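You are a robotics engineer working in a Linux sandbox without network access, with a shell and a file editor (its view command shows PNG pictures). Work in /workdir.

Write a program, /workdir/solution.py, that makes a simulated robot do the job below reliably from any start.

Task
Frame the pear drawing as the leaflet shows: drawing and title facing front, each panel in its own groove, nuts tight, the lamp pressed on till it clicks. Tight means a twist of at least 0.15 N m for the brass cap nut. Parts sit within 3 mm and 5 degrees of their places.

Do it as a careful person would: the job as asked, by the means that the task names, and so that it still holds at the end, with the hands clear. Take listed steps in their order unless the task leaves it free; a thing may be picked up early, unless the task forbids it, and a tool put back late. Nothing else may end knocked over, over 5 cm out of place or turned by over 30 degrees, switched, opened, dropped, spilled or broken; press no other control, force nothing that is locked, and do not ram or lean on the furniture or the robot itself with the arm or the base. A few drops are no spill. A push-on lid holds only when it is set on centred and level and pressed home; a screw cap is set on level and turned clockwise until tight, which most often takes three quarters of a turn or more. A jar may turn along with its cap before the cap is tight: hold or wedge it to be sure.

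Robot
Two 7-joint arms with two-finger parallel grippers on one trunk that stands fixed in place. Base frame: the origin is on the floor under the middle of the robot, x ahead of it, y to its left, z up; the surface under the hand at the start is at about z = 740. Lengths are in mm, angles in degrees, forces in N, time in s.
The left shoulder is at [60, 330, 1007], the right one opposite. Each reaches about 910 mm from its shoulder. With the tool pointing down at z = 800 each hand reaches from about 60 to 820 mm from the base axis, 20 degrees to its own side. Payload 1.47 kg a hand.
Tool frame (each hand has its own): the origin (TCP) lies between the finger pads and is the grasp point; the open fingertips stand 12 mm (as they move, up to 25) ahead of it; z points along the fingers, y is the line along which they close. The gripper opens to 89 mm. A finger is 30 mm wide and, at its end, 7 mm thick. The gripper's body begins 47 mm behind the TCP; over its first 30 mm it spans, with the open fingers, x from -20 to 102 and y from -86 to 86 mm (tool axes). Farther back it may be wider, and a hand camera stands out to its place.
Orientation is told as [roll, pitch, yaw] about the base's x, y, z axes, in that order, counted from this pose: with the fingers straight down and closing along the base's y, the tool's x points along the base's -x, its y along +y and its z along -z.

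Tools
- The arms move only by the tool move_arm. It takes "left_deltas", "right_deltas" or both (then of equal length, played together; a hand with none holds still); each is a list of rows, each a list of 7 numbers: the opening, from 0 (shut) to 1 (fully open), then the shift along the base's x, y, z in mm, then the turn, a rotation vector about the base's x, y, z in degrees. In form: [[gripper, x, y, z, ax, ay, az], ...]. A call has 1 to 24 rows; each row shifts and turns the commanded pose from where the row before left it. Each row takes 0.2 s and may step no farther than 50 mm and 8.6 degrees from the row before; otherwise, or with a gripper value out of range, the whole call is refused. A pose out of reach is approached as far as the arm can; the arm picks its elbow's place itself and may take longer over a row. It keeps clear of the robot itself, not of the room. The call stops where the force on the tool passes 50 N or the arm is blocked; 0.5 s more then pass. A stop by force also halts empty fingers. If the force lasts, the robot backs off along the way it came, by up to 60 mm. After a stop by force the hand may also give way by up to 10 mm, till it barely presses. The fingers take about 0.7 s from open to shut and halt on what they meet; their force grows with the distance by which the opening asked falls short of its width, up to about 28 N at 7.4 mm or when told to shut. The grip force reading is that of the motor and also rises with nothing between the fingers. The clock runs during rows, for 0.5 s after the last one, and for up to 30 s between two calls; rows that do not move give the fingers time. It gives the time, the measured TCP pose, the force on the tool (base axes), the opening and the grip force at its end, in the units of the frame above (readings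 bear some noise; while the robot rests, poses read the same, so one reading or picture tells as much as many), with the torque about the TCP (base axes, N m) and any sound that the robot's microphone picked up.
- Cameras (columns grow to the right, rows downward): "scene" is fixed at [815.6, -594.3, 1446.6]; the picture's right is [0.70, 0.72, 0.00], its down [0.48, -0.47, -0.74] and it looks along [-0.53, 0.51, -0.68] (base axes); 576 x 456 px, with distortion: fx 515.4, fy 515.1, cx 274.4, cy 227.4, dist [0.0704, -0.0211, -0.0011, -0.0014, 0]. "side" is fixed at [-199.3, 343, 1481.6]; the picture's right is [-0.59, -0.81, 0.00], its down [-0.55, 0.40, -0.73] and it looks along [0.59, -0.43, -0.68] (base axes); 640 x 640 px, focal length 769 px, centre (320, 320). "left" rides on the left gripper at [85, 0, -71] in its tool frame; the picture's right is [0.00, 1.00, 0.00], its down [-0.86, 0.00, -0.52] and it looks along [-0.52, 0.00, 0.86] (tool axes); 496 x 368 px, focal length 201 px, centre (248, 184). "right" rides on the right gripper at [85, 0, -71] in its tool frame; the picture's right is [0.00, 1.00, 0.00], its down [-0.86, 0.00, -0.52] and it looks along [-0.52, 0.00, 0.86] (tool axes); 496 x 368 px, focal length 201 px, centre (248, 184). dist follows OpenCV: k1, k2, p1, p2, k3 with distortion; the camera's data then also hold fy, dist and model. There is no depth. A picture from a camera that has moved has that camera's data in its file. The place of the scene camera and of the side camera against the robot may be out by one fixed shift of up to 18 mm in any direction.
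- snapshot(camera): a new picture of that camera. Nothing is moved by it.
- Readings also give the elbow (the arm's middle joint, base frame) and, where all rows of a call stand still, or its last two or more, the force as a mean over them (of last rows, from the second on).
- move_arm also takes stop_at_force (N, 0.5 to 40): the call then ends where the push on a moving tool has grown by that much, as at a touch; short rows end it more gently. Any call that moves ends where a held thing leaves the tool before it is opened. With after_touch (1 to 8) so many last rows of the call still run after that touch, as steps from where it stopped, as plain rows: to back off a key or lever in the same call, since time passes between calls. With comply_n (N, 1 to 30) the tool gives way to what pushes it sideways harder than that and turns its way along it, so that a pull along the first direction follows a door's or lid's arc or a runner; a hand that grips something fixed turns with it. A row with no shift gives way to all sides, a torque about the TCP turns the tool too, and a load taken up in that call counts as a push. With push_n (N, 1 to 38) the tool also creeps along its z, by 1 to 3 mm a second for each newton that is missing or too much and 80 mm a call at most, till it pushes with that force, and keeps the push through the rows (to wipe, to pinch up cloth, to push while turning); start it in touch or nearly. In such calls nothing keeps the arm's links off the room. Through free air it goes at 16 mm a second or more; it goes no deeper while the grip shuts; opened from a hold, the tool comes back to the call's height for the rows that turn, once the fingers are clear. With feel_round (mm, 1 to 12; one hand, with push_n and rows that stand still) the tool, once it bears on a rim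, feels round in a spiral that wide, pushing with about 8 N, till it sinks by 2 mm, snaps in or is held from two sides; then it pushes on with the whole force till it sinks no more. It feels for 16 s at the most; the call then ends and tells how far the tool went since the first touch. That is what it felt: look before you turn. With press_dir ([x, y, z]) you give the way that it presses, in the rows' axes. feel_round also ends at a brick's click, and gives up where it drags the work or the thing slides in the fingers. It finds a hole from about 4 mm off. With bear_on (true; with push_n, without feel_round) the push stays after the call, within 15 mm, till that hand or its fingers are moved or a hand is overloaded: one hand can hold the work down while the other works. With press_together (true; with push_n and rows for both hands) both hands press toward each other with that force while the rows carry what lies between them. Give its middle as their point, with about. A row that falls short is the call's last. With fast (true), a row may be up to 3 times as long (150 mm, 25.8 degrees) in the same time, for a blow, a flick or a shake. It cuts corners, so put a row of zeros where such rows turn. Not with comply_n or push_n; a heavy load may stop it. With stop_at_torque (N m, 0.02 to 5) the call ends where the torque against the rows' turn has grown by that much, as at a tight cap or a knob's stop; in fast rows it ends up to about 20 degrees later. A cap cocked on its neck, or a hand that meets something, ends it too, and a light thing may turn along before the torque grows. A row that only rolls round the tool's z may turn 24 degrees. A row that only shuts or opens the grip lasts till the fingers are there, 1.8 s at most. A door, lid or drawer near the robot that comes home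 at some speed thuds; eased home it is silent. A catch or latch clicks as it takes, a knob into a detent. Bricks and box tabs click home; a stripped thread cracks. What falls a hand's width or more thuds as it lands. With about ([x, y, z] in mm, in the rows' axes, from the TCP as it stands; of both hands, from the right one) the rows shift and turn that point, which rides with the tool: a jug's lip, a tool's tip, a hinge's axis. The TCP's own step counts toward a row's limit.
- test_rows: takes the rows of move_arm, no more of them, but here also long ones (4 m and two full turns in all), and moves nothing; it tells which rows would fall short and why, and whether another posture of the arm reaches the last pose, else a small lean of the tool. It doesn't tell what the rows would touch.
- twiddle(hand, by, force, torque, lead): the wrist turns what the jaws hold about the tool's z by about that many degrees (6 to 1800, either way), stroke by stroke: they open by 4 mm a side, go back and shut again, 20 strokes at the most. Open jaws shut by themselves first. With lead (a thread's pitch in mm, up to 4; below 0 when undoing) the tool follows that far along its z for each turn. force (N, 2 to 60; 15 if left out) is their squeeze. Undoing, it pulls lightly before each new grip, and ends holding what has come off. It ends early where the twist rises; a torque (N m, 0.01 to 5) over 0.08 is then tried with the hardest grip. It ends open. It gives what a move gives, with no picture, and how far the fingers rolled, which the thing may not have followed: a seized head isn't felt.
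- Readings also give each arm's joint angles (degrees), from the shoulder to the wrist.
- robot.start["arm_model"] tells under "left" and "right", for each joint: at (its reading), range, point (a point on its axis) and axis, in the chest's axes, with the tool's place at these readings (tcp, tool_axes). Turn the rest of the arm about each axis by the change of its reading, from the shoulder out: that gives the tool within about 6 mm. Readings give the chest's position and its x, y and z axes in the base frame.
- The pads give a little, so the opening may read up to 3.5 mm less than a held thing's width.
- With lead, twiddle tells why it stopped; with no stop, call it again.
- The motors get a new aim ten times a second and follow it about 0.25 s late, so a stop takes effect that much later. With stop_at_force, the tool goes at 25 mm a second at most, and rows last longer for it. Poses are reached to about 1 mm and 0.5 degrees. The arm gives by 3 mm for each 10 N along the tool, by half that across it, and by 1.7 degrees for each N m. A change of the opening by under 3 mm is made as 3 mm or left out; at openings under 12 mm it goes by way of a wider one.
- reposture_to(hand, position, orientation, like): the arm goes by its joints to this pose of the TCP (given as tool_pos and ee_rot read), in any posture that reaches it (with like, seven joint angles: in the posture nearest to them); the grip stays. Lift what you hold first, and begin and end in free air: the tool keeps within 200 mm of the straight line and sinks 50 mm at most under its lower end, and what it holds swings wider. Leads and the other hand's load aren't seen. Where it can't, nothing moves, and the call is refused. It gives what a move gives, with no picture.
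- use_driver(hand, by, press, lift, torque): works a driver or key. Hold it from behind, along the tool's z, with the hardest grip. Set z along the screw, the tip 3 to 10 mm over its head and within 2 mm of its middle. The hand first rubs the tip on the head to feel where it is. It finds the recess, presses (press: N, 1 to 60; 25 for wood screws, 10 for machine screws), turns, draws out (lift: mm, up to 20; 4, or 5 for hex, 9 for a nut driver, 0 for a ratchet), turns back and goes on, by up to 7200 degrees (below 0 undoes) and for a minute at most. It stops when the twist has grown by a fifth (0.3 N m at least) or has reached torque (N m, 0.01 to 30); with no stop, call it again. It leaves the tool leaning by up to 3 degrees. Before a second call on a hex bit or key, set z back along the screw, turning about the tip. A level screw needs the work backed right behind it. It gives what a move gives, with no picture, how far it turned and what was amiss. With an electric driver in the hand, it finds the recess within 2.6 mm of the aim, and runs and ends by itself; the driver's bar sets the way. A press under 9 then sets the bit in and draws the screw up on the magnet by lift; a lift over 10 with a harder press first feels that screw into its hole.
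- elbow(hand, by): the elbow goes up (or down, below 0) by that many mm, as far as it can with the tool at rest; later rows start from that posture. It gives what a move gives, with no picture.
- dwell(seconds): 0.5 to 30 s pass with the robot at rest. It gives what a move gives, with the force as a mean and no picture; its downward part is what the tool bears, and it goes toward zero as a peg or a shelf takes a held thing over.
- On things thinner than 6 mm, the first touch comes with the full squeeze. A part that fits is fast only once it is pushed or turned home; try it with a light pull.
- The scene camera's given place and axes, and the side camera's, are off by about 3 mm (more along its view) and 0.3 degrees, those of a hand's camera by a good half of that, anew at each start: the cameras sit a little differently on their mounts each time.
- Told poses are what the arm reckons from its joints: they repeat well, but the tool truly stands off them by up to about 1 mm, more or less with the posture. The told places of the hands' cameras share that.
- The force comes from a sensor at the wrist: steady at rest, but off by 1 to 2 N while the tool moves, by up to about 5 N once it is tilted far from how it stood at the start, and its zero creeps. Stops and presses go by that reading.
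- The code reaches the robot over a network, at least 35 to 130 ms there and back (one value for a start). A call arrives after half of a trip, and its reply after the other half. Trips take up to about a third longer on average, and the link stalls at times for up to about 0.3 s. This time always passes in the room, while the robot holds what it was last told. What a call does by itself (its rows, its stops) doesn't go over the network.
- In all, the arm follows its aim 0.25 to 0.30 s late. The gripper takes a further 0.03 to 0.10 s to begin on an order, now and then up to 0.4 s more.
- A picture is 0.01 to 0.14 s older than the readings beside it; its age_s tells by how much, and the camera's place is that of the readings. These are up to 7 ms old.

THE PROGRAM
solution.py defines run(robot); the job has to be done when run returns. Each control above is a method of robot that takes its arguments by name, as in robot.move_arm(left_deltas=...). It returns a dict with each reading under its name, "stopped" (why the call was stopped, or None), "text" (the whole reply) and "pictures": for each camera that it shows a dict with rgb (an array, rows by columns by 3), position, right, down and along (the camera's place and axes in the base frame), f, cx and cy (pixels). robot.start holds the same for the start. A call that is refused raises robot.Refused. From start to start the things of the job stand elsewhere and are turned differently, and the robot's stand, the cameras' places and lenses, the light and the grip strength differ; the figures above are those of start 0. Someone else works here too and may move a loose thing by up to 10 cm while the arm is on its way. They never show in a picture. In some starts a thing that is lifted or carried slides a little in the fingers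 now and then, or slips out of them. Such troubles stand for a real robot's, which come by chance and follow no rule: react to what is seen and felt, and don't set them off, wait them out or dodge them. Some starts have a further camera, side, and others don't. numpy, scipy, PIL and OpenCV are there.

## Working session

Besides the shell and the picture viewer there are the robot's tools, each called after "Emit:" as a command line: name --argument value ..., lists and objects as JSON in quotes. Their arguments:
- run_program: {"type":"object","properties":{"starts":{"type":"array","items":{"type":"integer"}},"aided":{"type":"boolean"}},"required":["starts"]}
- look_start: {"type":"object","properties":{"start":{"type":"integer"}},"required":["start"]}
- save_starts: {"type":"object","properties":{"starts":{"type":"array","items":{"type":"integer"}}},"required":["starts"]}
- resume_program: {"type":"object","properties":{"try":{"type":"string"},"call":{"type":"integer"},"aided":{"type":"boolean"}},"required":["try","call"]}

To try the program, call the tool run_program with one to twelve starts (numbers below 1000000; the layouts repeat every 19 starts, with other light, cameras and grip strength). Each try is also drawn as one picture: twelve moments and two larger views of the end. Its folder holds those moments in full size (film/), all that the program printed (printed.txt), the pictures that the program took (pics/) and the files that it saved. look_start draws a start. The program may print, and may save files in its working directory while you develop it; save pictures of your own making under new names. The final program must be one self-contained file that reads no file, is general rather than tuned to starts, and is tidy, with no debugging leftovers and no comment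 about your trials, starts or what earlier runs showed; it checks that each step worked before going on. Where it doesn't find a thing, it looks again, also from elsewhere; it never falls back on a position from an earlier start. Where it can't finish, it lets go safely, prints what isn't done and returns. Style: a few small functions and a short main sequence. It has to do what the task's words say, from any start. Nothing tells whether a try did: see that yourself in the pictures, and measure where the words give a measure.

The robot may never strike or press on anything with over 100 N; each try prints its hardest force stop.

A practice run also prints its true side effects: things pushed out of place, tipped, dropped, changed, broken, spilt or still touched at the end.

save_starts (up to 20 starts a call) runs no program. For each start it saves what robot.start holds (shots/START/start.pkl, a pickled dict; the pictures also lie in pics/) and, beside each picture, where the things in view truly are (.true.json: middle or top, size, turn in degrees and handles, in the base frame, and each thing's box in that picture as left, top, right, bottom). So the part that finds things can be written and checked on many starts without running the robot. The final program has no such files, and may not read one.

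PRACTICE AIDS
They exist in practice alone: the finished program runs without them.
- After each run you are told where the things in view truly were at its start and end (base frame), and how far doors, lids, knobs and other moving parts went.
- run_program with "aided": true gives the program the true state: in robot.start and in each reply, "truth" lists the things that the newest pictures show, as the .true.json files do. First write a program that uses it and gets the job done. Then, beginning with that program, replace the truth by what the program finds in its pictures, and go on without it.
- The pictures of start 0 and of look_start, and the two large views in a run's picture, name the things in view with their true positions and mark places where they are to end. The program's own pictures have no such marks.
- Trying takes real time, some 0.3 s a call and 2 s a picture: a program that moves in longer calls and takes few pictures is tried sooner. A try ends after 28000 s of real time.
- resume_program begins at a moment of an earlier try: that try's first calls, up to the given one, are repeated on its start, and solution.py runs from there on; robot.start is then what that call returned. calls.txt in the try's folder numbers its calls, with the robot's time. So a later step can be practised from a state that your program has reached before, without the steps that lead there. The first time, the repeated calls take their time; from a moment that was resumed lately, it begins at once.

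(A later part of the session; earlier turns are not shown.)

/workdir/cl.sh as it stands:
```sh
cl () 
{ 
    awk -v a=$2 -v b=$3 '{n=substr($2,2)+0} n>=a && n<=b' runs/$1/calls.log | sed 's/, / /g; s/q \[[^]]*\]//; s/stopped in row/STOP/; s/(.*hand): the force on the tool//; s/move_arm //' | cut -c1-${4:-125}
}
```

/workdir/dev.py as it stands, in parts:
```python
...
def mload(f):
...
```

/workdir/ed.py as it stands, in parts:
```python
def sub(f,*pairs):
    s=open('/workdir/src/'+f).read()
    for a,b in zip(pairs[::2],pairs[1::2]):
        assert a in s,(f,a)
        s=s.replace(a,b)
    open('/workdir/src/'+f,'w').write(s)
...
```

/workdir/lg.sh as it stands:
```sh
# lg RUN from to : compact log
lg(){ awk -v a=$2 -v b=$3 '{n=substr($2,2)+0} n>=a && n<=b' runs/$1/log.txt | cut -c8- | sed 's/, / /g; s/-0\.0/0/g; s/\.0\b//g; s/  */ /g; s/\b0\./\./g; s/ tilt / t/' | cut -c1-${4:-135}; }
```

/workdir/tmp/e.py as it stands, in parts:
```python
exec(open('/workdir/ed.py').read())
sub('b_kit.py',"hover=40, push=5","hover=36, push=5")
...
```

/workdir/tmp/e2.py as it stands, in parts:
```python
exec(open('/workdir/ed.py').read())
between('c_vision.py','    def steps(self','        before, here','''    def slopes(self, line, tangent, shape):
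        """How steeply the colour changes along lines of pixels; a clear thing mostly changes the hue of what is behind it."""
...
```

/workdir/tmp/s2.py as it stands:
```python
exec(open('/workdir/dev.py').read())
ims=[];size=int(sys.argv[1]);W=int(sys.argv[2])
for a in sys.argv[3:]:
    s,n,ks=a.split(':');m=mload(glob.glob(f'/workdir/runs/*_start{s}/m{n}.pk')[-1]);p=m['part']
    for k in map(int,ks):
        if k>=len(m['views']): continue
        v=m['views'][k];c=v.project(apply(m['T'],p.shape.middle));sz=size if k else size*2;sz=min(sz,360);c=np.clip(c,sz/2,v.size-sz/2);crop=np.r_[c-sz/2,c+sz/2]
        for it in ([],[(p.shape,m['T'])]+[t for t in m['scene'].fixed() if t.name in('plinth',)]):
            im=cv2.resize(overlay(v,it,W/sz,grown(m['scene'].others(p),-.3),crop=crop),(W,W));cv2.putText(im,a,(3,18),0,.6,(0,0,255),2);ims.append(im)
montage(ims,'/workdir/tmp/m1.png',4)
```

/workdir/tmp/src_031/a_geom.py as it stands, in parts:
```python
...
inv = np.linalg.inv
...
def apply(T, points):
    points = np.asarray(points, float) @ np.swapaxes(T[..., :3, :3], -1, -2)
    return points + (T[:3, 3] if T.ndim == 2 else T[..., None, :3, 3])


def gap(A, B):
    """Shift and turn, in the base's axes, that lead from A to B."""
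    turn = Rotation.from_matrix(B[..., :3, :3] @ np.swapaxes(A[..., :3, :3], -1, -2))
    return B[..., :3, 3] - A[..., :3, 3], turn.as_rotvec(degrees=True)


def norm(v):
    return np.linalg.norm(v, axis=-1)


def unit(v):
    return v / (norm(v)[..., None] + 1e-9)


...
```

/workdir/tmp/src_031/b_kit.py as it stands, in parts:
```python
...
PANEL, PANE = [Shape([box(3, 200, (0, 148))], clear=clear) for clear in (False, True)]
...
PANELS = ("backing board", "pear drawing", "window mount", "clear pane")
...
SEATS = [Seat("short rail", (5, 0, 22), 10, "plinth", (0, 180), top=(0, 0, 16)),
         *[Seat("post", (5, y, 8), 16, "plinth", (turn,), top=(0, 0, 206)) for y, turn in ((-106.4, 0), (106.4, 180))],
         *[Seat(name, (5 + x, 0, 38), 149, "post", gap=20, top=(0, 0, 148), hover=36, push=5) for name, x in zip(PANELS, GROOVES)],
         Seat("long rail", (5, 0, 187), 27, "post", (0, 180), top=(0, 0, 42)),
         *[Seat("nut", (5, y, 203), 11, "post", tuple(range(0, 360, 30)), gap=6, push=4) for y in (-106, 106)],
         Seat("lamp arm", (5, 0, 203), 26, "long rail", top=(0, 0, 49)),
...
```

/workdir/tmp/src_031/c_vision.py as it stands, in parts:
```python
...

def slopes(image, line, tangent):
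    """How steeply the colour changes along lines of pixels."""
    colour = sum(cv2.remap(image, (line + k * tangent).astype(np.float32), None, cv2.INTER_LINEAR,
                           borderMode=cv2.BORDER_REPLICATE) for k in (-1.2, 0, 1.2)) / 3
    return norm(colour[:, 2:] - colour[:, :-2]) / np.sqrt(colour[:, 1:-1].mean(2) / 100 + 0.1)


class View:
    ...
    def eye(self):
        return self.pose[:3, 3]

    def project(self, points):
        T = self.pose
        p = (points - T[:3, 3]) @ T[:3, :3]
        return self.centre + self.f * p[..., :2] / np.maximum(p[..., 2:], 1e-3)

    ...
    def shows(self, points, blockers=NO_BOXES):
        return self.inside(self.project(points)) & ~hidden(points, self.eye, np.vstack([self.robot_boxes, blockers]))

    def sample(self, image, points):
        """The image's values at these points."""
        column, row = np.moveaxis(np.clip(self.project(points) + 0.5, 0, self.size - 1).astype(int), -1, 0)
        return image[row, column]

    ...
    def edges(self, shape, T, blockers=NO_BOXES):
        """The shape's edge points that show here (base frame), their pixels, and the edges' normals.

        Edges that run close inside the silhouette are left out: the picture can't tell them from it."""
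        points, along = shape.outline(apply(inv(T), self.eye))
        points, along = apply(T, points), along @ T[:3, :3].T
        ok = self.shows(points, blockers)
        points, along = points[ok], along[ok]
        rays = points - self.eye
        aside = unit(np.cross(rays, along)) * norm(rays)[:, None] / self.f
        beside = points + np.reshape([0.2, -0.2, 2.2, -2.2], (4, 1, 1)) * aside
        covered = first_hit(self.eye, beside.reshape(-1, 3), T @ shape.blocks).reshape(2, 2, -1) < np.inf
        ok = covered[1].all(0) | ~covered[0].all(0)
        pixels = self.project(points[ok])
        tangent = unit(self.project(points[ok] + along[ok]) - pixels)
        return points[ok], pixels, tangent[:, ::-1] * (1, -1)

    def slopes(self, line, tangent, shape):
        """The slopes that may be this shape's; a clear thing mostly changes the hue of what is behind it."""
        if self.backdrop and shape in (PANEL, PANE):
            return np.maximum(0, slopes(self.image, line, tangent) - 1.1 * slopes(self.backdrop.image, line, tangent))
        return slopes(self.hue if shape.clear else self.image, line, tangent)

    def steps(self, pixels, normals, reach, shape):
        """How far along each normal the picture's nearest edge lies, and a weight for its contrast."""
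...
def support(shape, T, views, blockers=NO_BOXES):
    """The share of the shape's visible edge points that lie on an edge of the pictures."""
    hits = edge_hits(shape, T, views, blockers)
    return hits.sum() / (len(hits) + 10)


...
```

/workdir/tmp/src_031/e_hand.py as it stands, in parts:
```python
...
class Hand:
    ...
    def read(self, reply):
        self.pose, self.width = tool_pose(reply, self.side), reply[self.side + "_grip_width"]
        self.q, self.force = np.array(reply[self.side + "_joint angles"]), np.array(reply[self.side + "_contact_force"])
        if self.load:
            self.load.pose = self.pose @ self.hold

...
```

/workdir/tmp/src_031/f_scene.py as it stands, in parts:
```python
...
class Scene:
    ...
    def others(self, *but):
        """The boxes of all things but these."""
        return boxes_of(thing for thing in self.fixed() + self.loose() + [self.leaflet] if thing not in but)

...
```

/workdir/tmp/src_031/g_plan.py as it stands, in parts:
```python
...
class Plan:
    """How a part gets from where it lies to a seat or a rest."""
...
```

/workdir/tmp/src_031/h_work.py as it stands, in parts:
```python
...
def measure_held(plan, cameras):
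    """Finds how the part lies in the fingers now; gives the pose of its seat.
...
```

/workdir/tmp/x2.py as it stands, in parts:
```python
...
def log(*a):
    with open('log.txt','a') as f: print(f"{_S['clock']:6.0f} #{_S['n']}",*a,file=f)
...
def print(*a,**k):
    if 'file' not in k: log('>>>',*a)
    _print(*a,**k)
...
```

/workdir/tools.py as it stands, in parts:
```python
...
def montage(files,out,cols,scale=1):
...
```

View /workdir/tmp/m1.png

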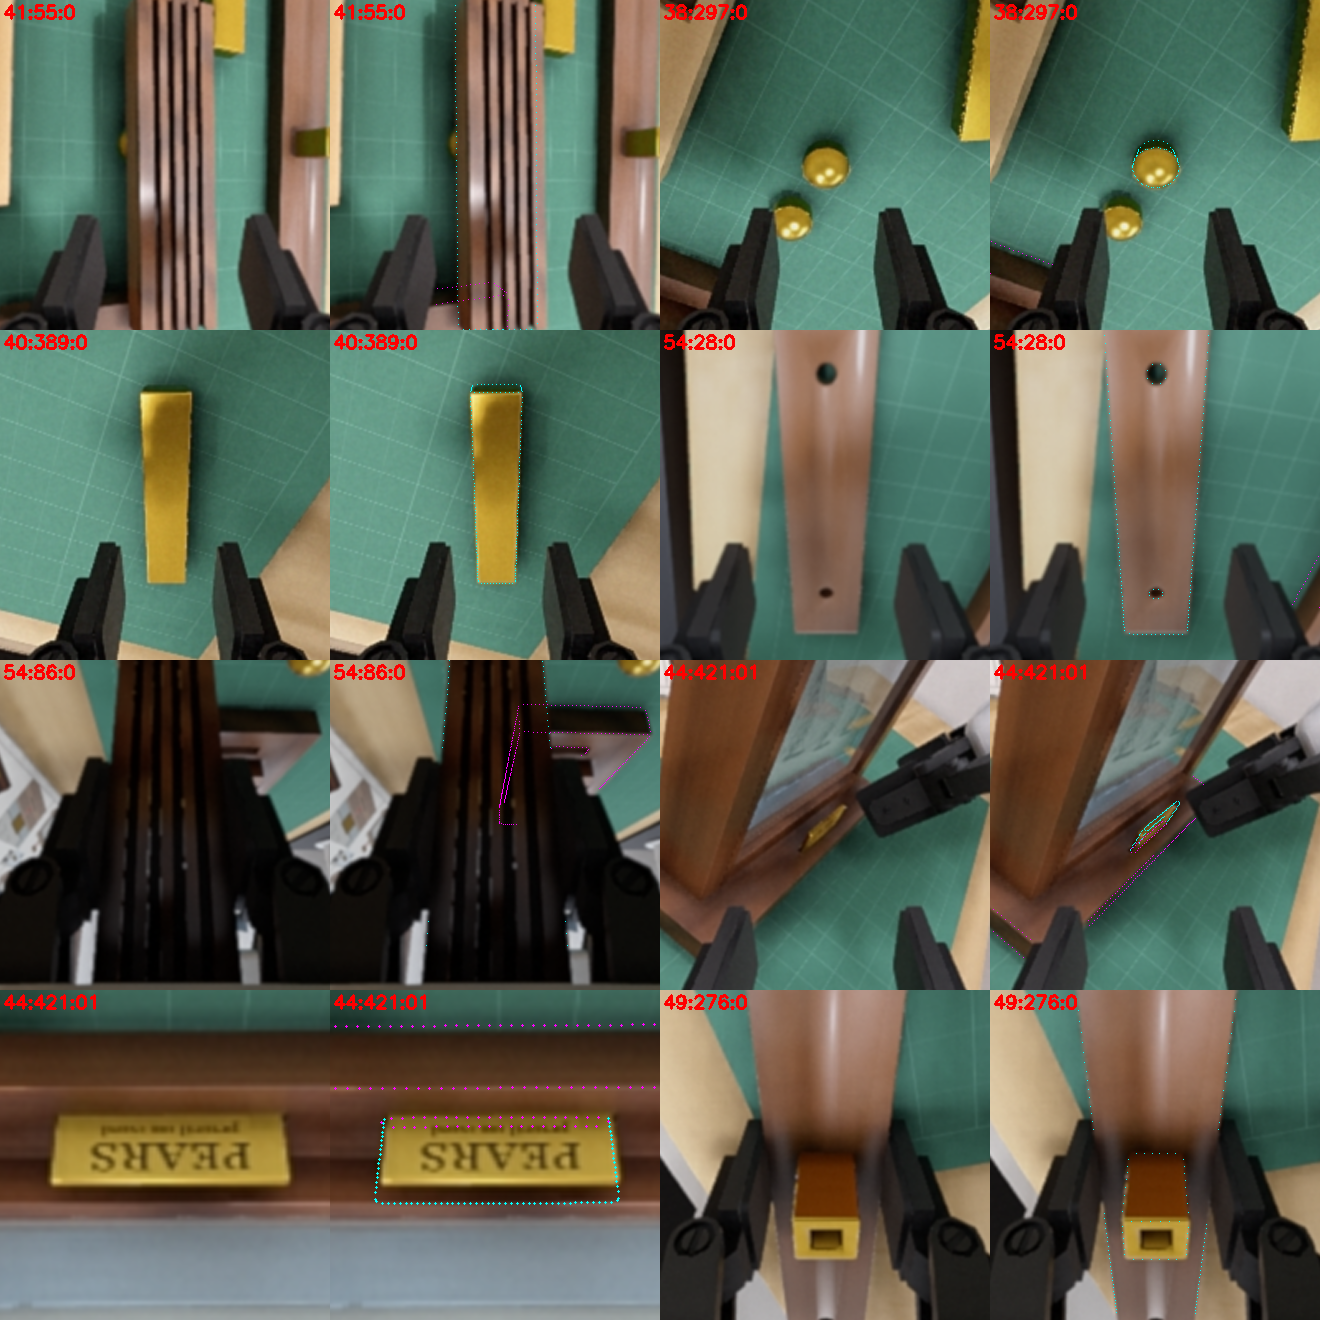

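```bash
cd /workdir
. ./cl.sh; . ./lg.sh; lg 031_start41 240 275 130; lg 031_start41 338 420 130 | grep "PLAN\|dip\|seen"; cl 031_start41 237 239 140; python tmp/s2.py 200 330 41:253:01 41:256:01;  echo; for r in runs/028_start* runs/031_start*; do echo -n "${r: -2}:"; awk '$4=="move_arm" && ($6==14||$6==22||$6==30||$6==38) {printf "%s ",$6} $4=="move_arm" && $6==10 && $5>20 && /stopped/ {printf "S%s ",$2}' $r/calls.log; echo -n "| "; done
```

```text
#250 meas d [.2 1.1 -.9 -.7 -.1 0] goal [.1 -.1 -.2] off [-1.2 1.1 39.5 -.7 0 .2] sup [.27 .32] 
#253 meas d [-.2 -1.3 1 -.3 0 0] goal [.1 0 -.2] off [.8 -1 23.7 -.2 -.2 .1] sup [.28 .41] 
#254 dip aim [.1 0 -.2] foot [.5 .1 15.5] F [.1 -.3 1]
#256 meas d [-.5 1.5 1.3 1.6 .4 .1] goal [.1 .1 -.2] off [-.2 1.6 17 1.7 .1 .4] sup [.38 .22] 
#259 meas d [.4 -.1 -.3 0 0 -.1] goal [.1 -.1 -.2] off [-.9 2.2 21.8 1.5 .5 -.1] sup [.4 .16] 
#262 meas d [-.3 .1 .2 -.1 0 .1] goal [.1 0 -.2] off [-.2 -.3 22.2 0 -.2 -.1] sup [.37 .13] 
#263 dip aim [.1 0 -.2] foot [.9 1.2 12.8] F [.7 .9 .6]
#265 meas d [-.2 .5 .1 .1 .1 0] goal [.1 0 -.2] off [.5 1.7 13.1 .3 -.1 -.2] sup [.41 .25] 
#268 meas d [0 .3 .2 .1 0 0] goal [.1 -.1 -.3] off [.5 .9 22 .2 -.1 .2] sup [.38 .27] 
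#269 dip aim [.1 -.7 -.3] foot [0 -.8 15.4] F [.1 -.2 .7]
#271 meas d [0 -.4 -.1 -.2 .1 0] goal [0 0 -.2] off [0 -1.2 15.5 .1 .2 .4] sup [.41 .23] 
#274 meas d [.1 -.2 -.1 -.1 0 0] goal [.1 0 -.2] off [-.2 -2.5 21.3 -.4 -.1 .4] sup [.37 .15] 
#275 dip aim [.6 .7 -.2] foot [.6 1.5 13.1] F [.3 -.2 .3]
#338 dip aim [2.1 -.5 -.2] foot [1.1 .8 13] F [0 .4 .3]
#349 dip aim [0 0 0] foot [.5 .2 1.7] F [-.8 -.8 5.5]
#371 PLAN post right c24 w40 lean 15/75 tip[0 2 113] to post [454 -2 754] (0s real 838)
#374 seen [.1 1 0 .1 .1 0] support .62
#378 seen [-.4 -.2 1.1 -.2 -.4 .2] support .62
#391 dip aim [.1 .2 -.3] foot [0 .2 5.3] F [.4 -.2 -.4]
#400 PLAN backing board left c15 w3 lean 2/0 tip[0 0 114] to backing board [466 104 784] (1s real 890)
#403 seen [-1.2 0 0 0 .5 .1] support .58
#407 seen [-1 0 0 0 .4 -.3] support .75
   500 #237 r 5 8 [574.1 22.8 778.7] [-4.1 -17.0 -101.4] F [-0.5 0.5 0.0] M [-0.07 -0.06 0.05] w 52.1   
   501 #238 r 1  [573.8 23.0 778.3] [-4.2 -17.0 -101.3] F [-0.2 0.5 0.6] M [-0.04 -0.02 0.06] w 40.2   

19:14 | 21:14 22 | 23:14 | 24:14 22 | 26:14 | 27:14 | 28:14 | 29:14 22 | 31:14 22 | 32:14 14 22 30 38 | 33:14 22 30 | 37:| 38:14 22 | 39:14 22 30 | 40:14 22 | 41:14 | 44:14 22 | 47:14 | 49:14 | 51:14 22 | 53:| 54:14 22 | 55:| 56:S#217 14 22 22 30 38 | 
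```

View /workdir/tmp/m1.png

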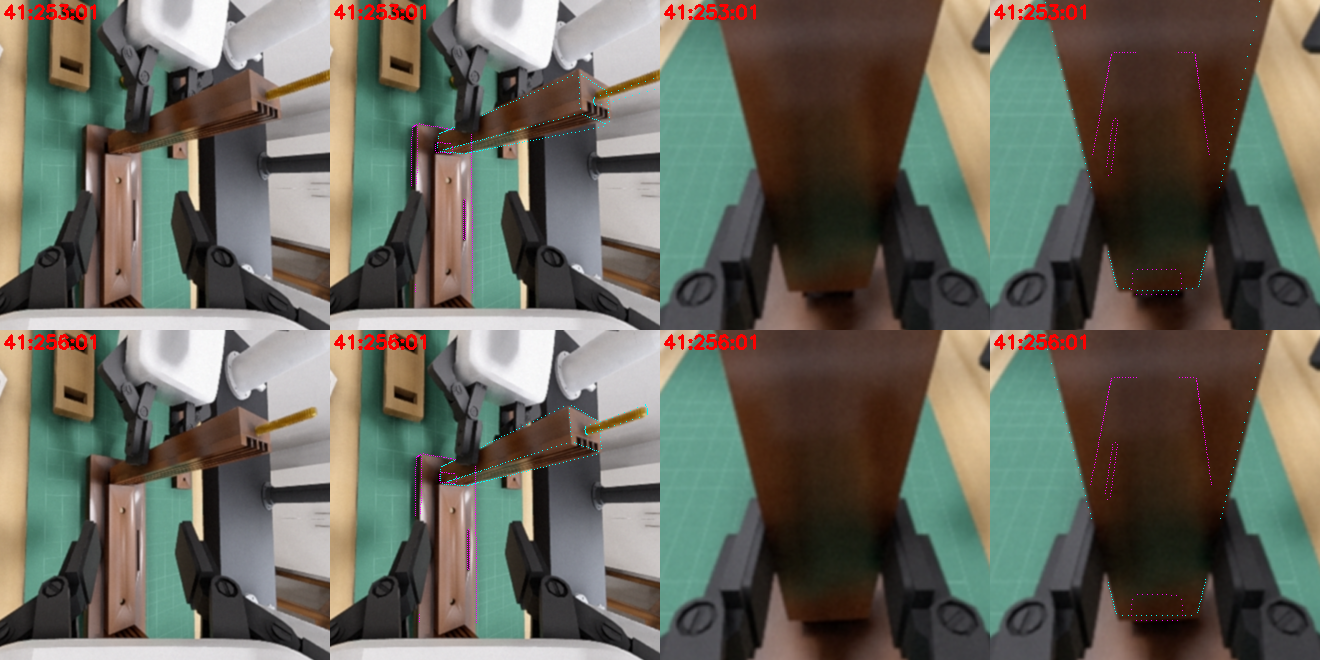

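```bash
cd /workdir && cat > tmp/a2.py <<'E'
exec(open('/workdir/dev.py').read())
# alpha model of the pane
for s,n in ((51,321),(54,294),(55,220),(38,0),(40,0),(44,0),(47,0)):
    r=glob.glob(f'runs/031_start{s}')[0]
    if not n:
        L=open(r+'/log.txt').read().split('PLAN clear')[1].split('\n');n=int([l for l in L if 'meas d' in l][1].split()[1][1:])
    m=mload(f'{r}/m{n}.pk');v=[v for v in m['views'] if v.hand.side!=m['side']][0]
    a,b=v.image,v.backdrop.image
    gain=np.median((a+10)/(b+10),(0,1))
    T=m['T'];P=apply(T,[(0,y,z) for y in range(-80,81,2) for z in range(6,30,2)]);P=P[v.shows(P,m['scene'].others(m['part']))]
    A,B=v.sample(a,P),v.sample((b+10)*gain-10,P)
    Q=apply(T,[(0,y,z) for y in range(-80,81,2) for z in range(158,178,2) if abs(y)>45]);Q=Q[v.shows(Q)]
    A,B=np.r_[A,v.sample((b+10)*gain-10,Q)],np.r_[B,v.sample(a,Q)]
    d=a-((b+10)*gain-10)
    print(s,n,'gain',gain,'noise',np.median(np.abs(d),(0,1)),[np.polyfit(B[:,k],A[:,k],1).round(2).tolist() for k in range(3)],len(A),'mean d',(A-B).mean(0))
E
python tmp/a2.py
```

```text
51 321 gain [1.05 1.05 1.05] noise [1.62 1.6  1.65] [[0.81, 10.79], [0.81, 22.65], [0.77, 27.87]] 1296 mean d [-18.96  -6.01  -4.17]
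54 294 gain [0.98 0.98 0.98] noise [1.31 1.33 1.31] [[0.7, 29.62], [0.72, 33.36], [0.72, 28.84]] 1155 mean d [-16.06  -7.36  -7.25]
55 220 gain [0.9 0.9 0.9] noise [1.17 1.18 1.2 ] [[0.8, 10.37], [0.81, 19.51], [0.76, 26.01]] 1156 mean d [-17.34  -4.29  -1.37]
38 253 gain [1.01 1.01 1.01] noise [1.82 1.85 1.86] [[0.74, 24.74], [0.85, 15.17], [0.87, 10.94]] 1256 mean d [-19.27 -11.01  -8.86]
40 259 gain [1.01 1.01 1.01] noise [2.37 2.31 2.32] [[0.73, 22.55], [0.73, 33.06], [0.7, 37.71]] 1331 mean d [-15.26  -1.41   0.97]
44 234 gain [0.99 0.99 0.99] noise [1.34 1.33 1.33] [[0.78, 21.84], [0.79, 30.16], [0.76, 35.04]] 1278 mean d [-17.14  -3.91  -3.01]
47 234 gain [1.02 1.02 1.02] noise [2.53 2.51 2.48] [[0.69, 35.08], [0.71, 37.49], [0.69, 34.4]] 1188 mean d [-12.99  -4.83  -2.94]
```

```bash
cd /workdir && cat > tmp/a3.py <<'E'
exec(open('/workdir/dev.py').read())
ims=[]
for r in sorted(glob.glob('runs/031_start*'))+sorted(glob.glob('runs/028_start*'))[:2]:
    L=open(r+'/log.txt').read().split('PLAN clear')
    L=[x for x in L[1:] if 'meas d' in x.split('PLAN')[0]]
    if not L: continue
    n=int([l for l in L[0].split('\n') if 'meas d' in l][1].split()[1][1:])
    m=mload(f'{r}/m{n}.pk');v=[v for v in m['views'] if v.hand.side!=m['side']][0]
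    d=(v.hue-v.backdrop.hue)[...,0]
    ims.append(cv2.cvtColor(np.clip(128+3*d,0,255).astype(np.uint8),cv2.COLOR_GRAY2BGR));cv2.putText(ims[-1],f'{r[-2:]}:{n}',(3,18),0,.6,(0,0,255),2)
montage(ims,'/workdir/tmp/m1.png',4)
E
python tmp/a3.py
```

```text
(no output)
```

View /workdir/tmp/m1.png

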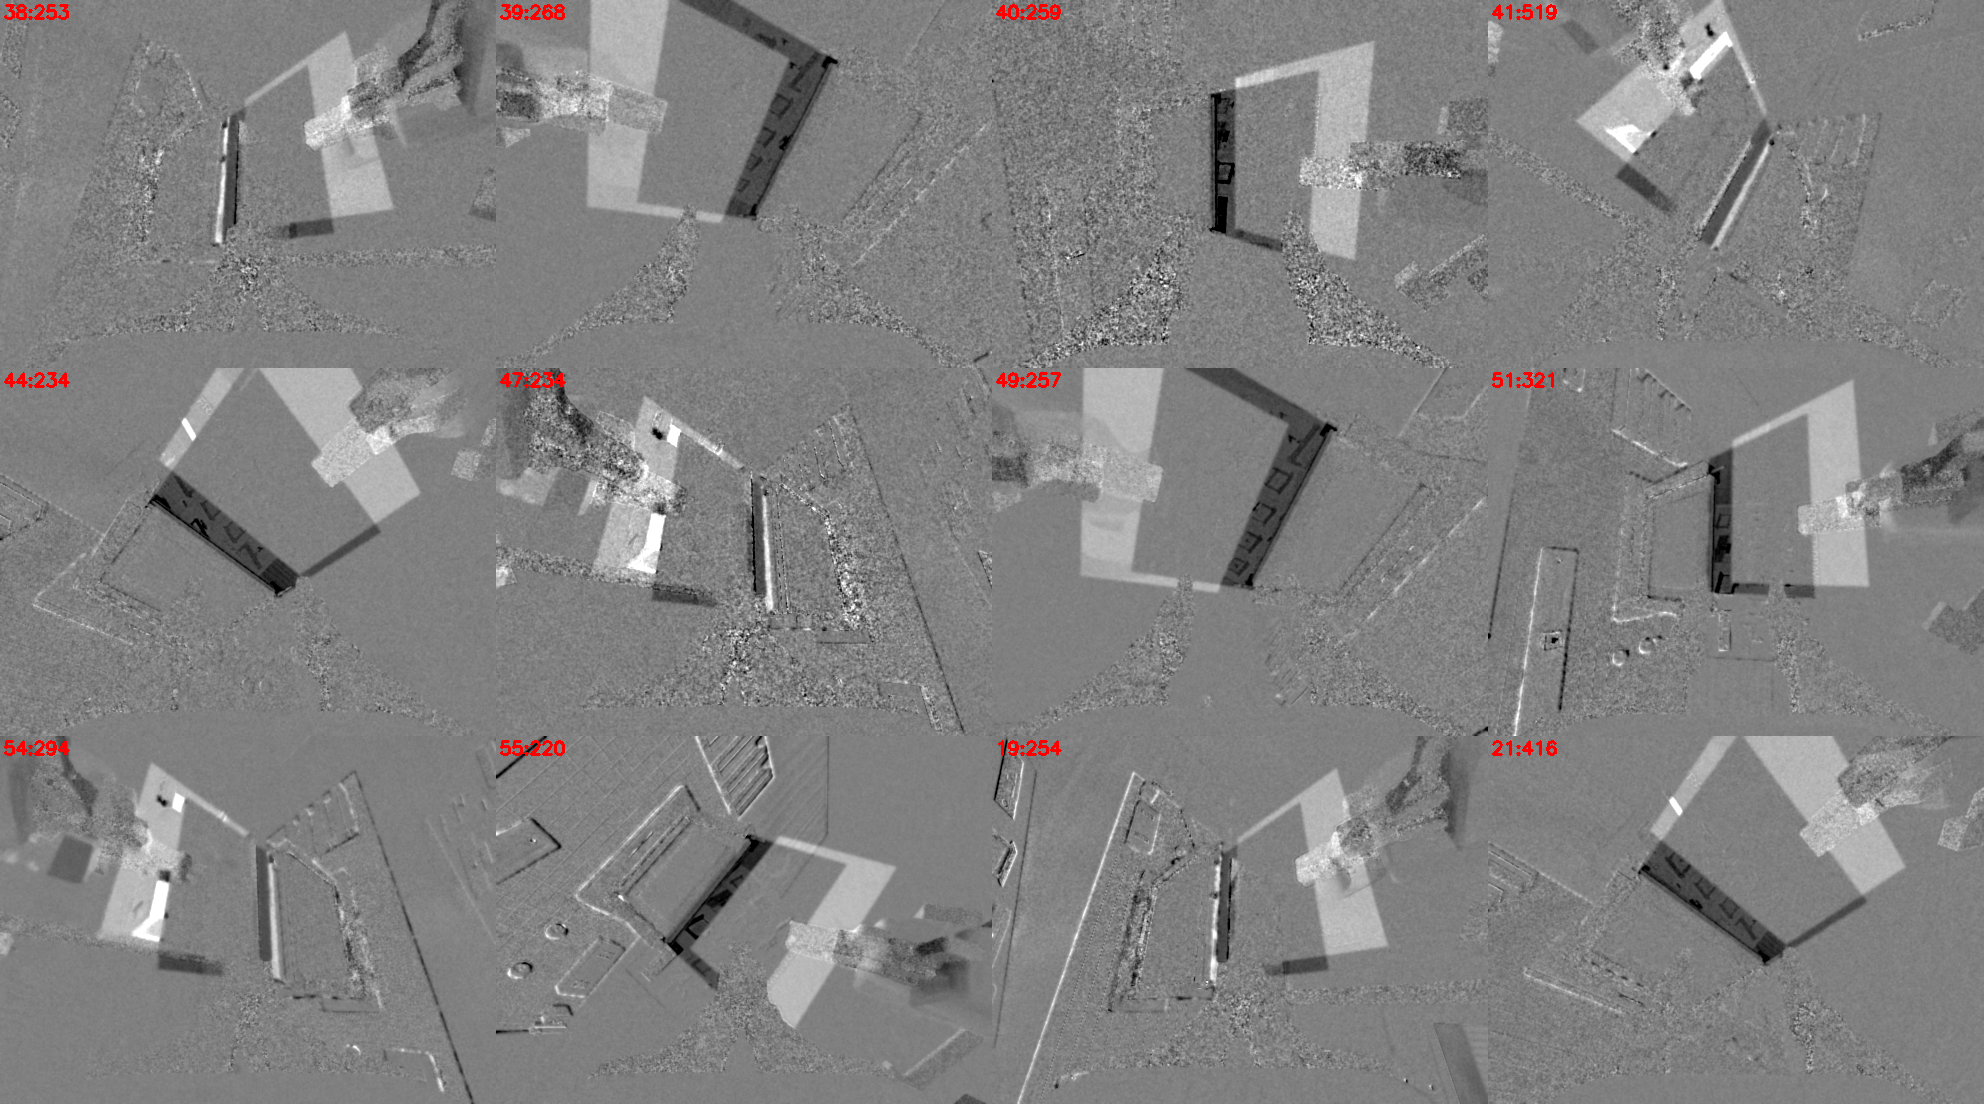

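```bash
cd /workdir && cp -r src tmp/src_ctx9 && cat > tmp/e1.py <<'E'
exec(open('/workdir/ed.py').read())
sub('c_vision.py','''def slopes(image, line, tangent):
    """How steeply the colour changes along lines of pixels."""
    colour = sum(cv2.remap(image, (line + k * tangent).astype(np.float32), None, cv2.INTER_LINEAR,
                           borderMode=cv2.BORDER_REPLICATE) for k in (-1.2, 0, 1.2)) / 3
''','''def profile(image, line, tangent, reach):
    """The image's values along lines of pixels, as a mean over some lines side by side."""
    return np.mean([cv2.remap(image, (line + 1.2 * k * tangent).astype(np.float32), None, cv2.INTER_LINEAR,
                              borderMode=cv2.BORDER_REPLICATE) for k in range(-reach, reach + 1)], 0)


def slopes(image, line, tangent):
    """How steeply the colour changes along lines of pixels."""
    colour = profile(image, line, tangent, 1)
''',"and the edges' normals.","and the edges' inward normals.",'''        tangent = unit(self.project(points[ok] + along[ok]) - pixels)
        return points[ok], pixels, tangent[:, ::-1] * (1, -1)
''','''        normals = unit(self.project(points[ok] + along[ok]) - pixels)[:, ::-1] * (1, -1)
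        inward = (normals * (self.project(apply(T, shape.middle)) - pixels)).sum(1, keepdims=True)
        return points[ok], pixels, np.where(inward < 0, -normals, normals)
''','''        if self.backdrop and shape in (PANEL, PANE):
''','''        if self.backdrop and shape is PANE:
            greening = profile(self.backdrop.hue[..., 0] - self.hue[..., 0], line, tangent, 3)
            return np.clip(2 * (greening[:, 2:] - greening[:, :-2]), 0, None)
        if self.backdrop and shape is PANEL:
''')
E
python tmp/e1.py; cat > tmp/b1.py <<'E'
# re-run in-hand measures offline. usage: b1.py PART(substr) half
exec(open('/workdir/dev.py').read())
import re,types,os
def seqs(names):
    for r in sorted(glob.glob('runs/028_start*')+glob.glob('runs/031_start*')):
        for blk in open(r+'/log.txt').read().split(' PLAN ')[1:]:
            nm=re.match(r'(.*?) (left|right) ',blk).group(1)
            if nm not in names or not re.search(r'\] to '+nm,blk): continue
            ns=[];dips=0
            for l in blk.split('\n'):
                if '>>>' in l: break
                if 'dip aim' in l: dips+=1
                if 'meas d' in l: ns.append((int(l.split()[1][1:]),dips))
            if ns: yield r,nm,ns,dips
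def remeasure(f,hold=None):
    m=mload(f);p=m['part'];h=m['hands'][m['side']]
    if np.ndim(m['guesses'])!=3 or norm(m['frame'][:3,:3]-np.eye(3)).max()<1e-6: return None
    h.pose=m['frame'];tool=inv(m['guesses'][-1])@h.pose;h.hold=inv(tool) if hold is None else hold;h.load=p
    width=3 if p.name in PANELS else 40;h.width=width-1
    plan=Plan(0,h,p,tool,width,SEATS[m['seat']],m['goal'],[])
    cams=[types.SimpleNamespace(snap=lambda v=v:v) for v in m['views']]
    g=measure_held(plan,cams);b=m['scene'].others(p)
    return m,h.hold,g,[support(p.shape,p.pose,[v],b) for v in m['views']],tool
if __name__=='__main__':
    names={'pane':['clear pane'],'opaque':PANELS[:3],'post':['post'],'rest':['short rail','long rail','lamp','lamp arm']}[sys.argv[1]]
    for e in sys.argv[2:]: exec(e)
    D=[];O=[];X0=[];IN=[]
    for r,nm,ns,dips in seqs(names):
        hold=None;new=[];old=[];S=[]
        for n,d in ns[:4]:
            if d>1 or d==1 and dips>1: break
            res=remeasure(f'{r}/m{n}.pk',hold)
            if not res: break
            m,hold,g,s,tool=res;T0=m['guesses'][-1]
            new.append(np.r_[gap(T0,m['part'].pose)]);old.append(np.r_[gap(T0,m['T'])]);S.append(s)
            if d==1: IN.append(np.r_[gap(g,m['part'].pose)[0][:2],gap(g,m['T'])[0][:2]])
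        new,old=np.array(new),np.array(old)
        if len(new)>1: D+=list(np.diff(new,axis=0));O+=list(np.diff(old,axis=0))
        X0.append((new[0,0],old[0,0]))
        if np.abs(new-old)[:,:3].max()>2 or len(new)>1 and np.abs(np.diff(new,axis=0))[:,:3].max()>2: print(r[-2:],nm,ns[0][0],'dips',dips,'new',new[:,[0,1,2,3]].round(1).tolist(),'sup',np.round(S[0],2),'old',old[0,:4].round(1))
    rms=lambda A:np.sqrt(np.mean(np.square(A),0));med=lambda A:1.48*np.median(np.abs(A),0)
    print('step rms new',rms(D),'old',rms(O));print('step mad new',med(D),'old',med(O));print('x rms',rms(X0),'in-groove rms',rms(IN),len(IN))
E
(python tmp/b1.py pane > tmp/o1.txt 2>&1 &  python tmp/b1.py pane "GRIP_PLAY[[3,5]]=.08" > tmp/o2.txt 2>&1; wait); cut -c1-230 tmp/o1.txt; echo; cut -c1-230 tmp/o2.txt | tail -3
```

```text
26 clear pane 216 dips 1 new [[-0.7, 3.3, 1.7, 0.9], [0.3, -1.0, 10.1, -1.0], [-0.1, 0.8, -0.6, -0.1]] sup [0.54 0.51] old [ 0.2  1.1 -1.1  0. ]
27 clear pane 212 dips 1 new [[-0.0, -0.0, 4.8, 0.0], [0.5, -1.5, 10.2, -0.6], [0.4, -0.8, 1.4, -0.1]] sup [0.08 0.39] old [ 0.5 -0.2  0.6  0.4]
28 clear pane 245 dips 1 new [[-0.2, -0.4, 0.4, 0.2], [-0.4, -0.0, 7.2, 0.4], [0.0, -2.7, 10.8, -1.1], [-0.2, -2.1, 1.0, -0.5]] sup [0.34 0.53] old [ 0.5 -0.3  0.2  0.3]
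31 clear pane 254 dips 3 new [[-0.0, 0.5, -0.3, 1.0], [0.1, 0.1, 2.6, -0.0]] sup [0.23 0.46] old [ 0.3 -0.5  1.4 -0.4]
33 clear pane 279 dips 1 new [[-0.2, -0.1, -0.8, -0.2], [-0.5, -1.1, 11.3, -0.5], [0.4, -0.6, 26.7, -0.1]] sup [0.27 0.42] old [-0.1  1.5 -0.3  0.5]
51 clear pane 318 dips 14 new [[-0.2, -1.4, 0.9, -0.1], [0.3, -3.6, 1.0, -0.1]] sup [0.39 0.27] old [-0.1 -1.2  0.9 -0.1]
51 clear pane 472 dips 14 new [[-0.3, -0.5, 0.3, -0.2], [-0.8, -3.0, 8.9, -1.0]] sup [0.4  0.24] old [-0.1 -0.6 -0.4  0. ]
51 clear pane 633 dips 1 new [[-0.2, -3.1, -0.2, -0.2], [0.0, -3.2, 0.4, -0.3], [0.1, -2.8, 0.6, -0.1]] sup [0.44 0.48] old [-0.1 -2.1 -0.6  0.1]
54 clear pane 291 dips 5 new [[-1.0, 2.5, -0.4, 0.4], [-0.3, 0.1, 8.7, -0.6], [0.1, 2.3, -0.8, -0.0], [-0.3, -1.0, 10.1, -1.2]] sup [0.2  0.44] old [ 0.4  1.1 -0.7 -0.2]
55 clear pane 217 dips 1 new [[0.1, -0.1, 0.2, 0.0], [0.5, 0.5, -0.6, 0.1], [0.1, 0.0, -0.3, 0.3], [0.7, -0.1, -0.0, 0.1]] sup [0.7  0.48] old [0.2 0.5 0.1 0.2]
step rms new [0.44 1.26 5.2  0.55 0.14 0.09] old [0.47 0.66 1.71 0.22 0.1  0.09]
step mad new [0.5  0.59 0.73 0.28 0.08 0.06] old [0.3  0.36 0.62 0.13 0.06 0.05]
x rms [0.56 0.47] in-groove rms [0.31 0.64 0.26 0.34] 17

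step rms new [0.28 1.29 5.16 0.55 0.02 0.02] old [0.47 0.66 1.71 0.22 0.1  0.09]
step mad new [0.31 0.63 0.79 0.25 0.01 0.02] old [0.3  0.36 0.62 0.13 0.06 0.05]
x rms [0.44 0.47] in-groove rms [0.34 0.65 0.26 0.34] 17
```

```bash
cd /workdir && cat > tmp/a4.py <<'E'
exec(open('/workdir/tmp/b1.py').read().split("if __name__")[0])
ims=[]
for s,n in (('028_start33',282),('028_start26',219),('031_start51',321)):
    m,hold,g,sup,tool=remeasure(f'runs/{s}/m{n}.pk');p=m['part'];T0=m['guesses'][-1];b=m['scene'].others(p)
    v=[v for v in m['views'] if v.hand.side!=m['side']][0]
    print(s,np.r_[gap(T0,p.pose)],sup,[len(w.edges(PANE,p.pose,b)[0]) for w in m['views']],[round(support(PANE,T0,[w],b),2) for w in m['views']])
    d=(v.hue-v.backdrop.hue)[...,0];im=cv2.resize(cv2.cvtColor(np.clip(128+3*d,0,255).astype(np.uint8),cv2.COLOR_GRAY2BGR),None,fx=3,fy=3)
    for T,c in ((T0,(0,255,0)),(p.pose,(0,0,255))):
        _,px,nr=v.edges(PANE,T,b);o,w=v.steps(px,nr,1.5,PANE)
        for q,nn,ww in zip(px,nr,w): cv2.line(im,tuple((q*3+1).astype(int)),tuple((q*3+1+nn*(1+8*ww)).astype(int)),c,1)
    c=np.clip(v.project(p.middle)*3,(330,400),(1488-330,1104-400)).astype(int);ims.append(im[c[1]-400:c[1]+400,c[0]-330:c[0]+330])
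cv2.imwrite('tmp/m1.png',np.hstack(ims))
E
python tmp/a4.py
```

```text
028_start33 [-0.13 -0.89 12.01 -0.39 -0.02  0.02] [np.float64(0.12040107877189149), np.float64(0.4886981187285641)] [76, 201] [np.float64(0.07), np.float64(0.32)]
028_start26 [ 0.32 -1.07 10.15 -0.97 -0.11  0.11] [np.float64(0.30931233957243226), np.float64(0.5541653511732743)] [77, 200] [np.float64(0.36), np.float64(0.36)]
031_start51 [ 0.19  1.16  0.97 -0.14 -0.05 -0.01] [np.float64(0.37646939793449613), np.float64(0.17435338649547671)] [87, 176] [np.float64(0.37), np.float64(0.2)]
```

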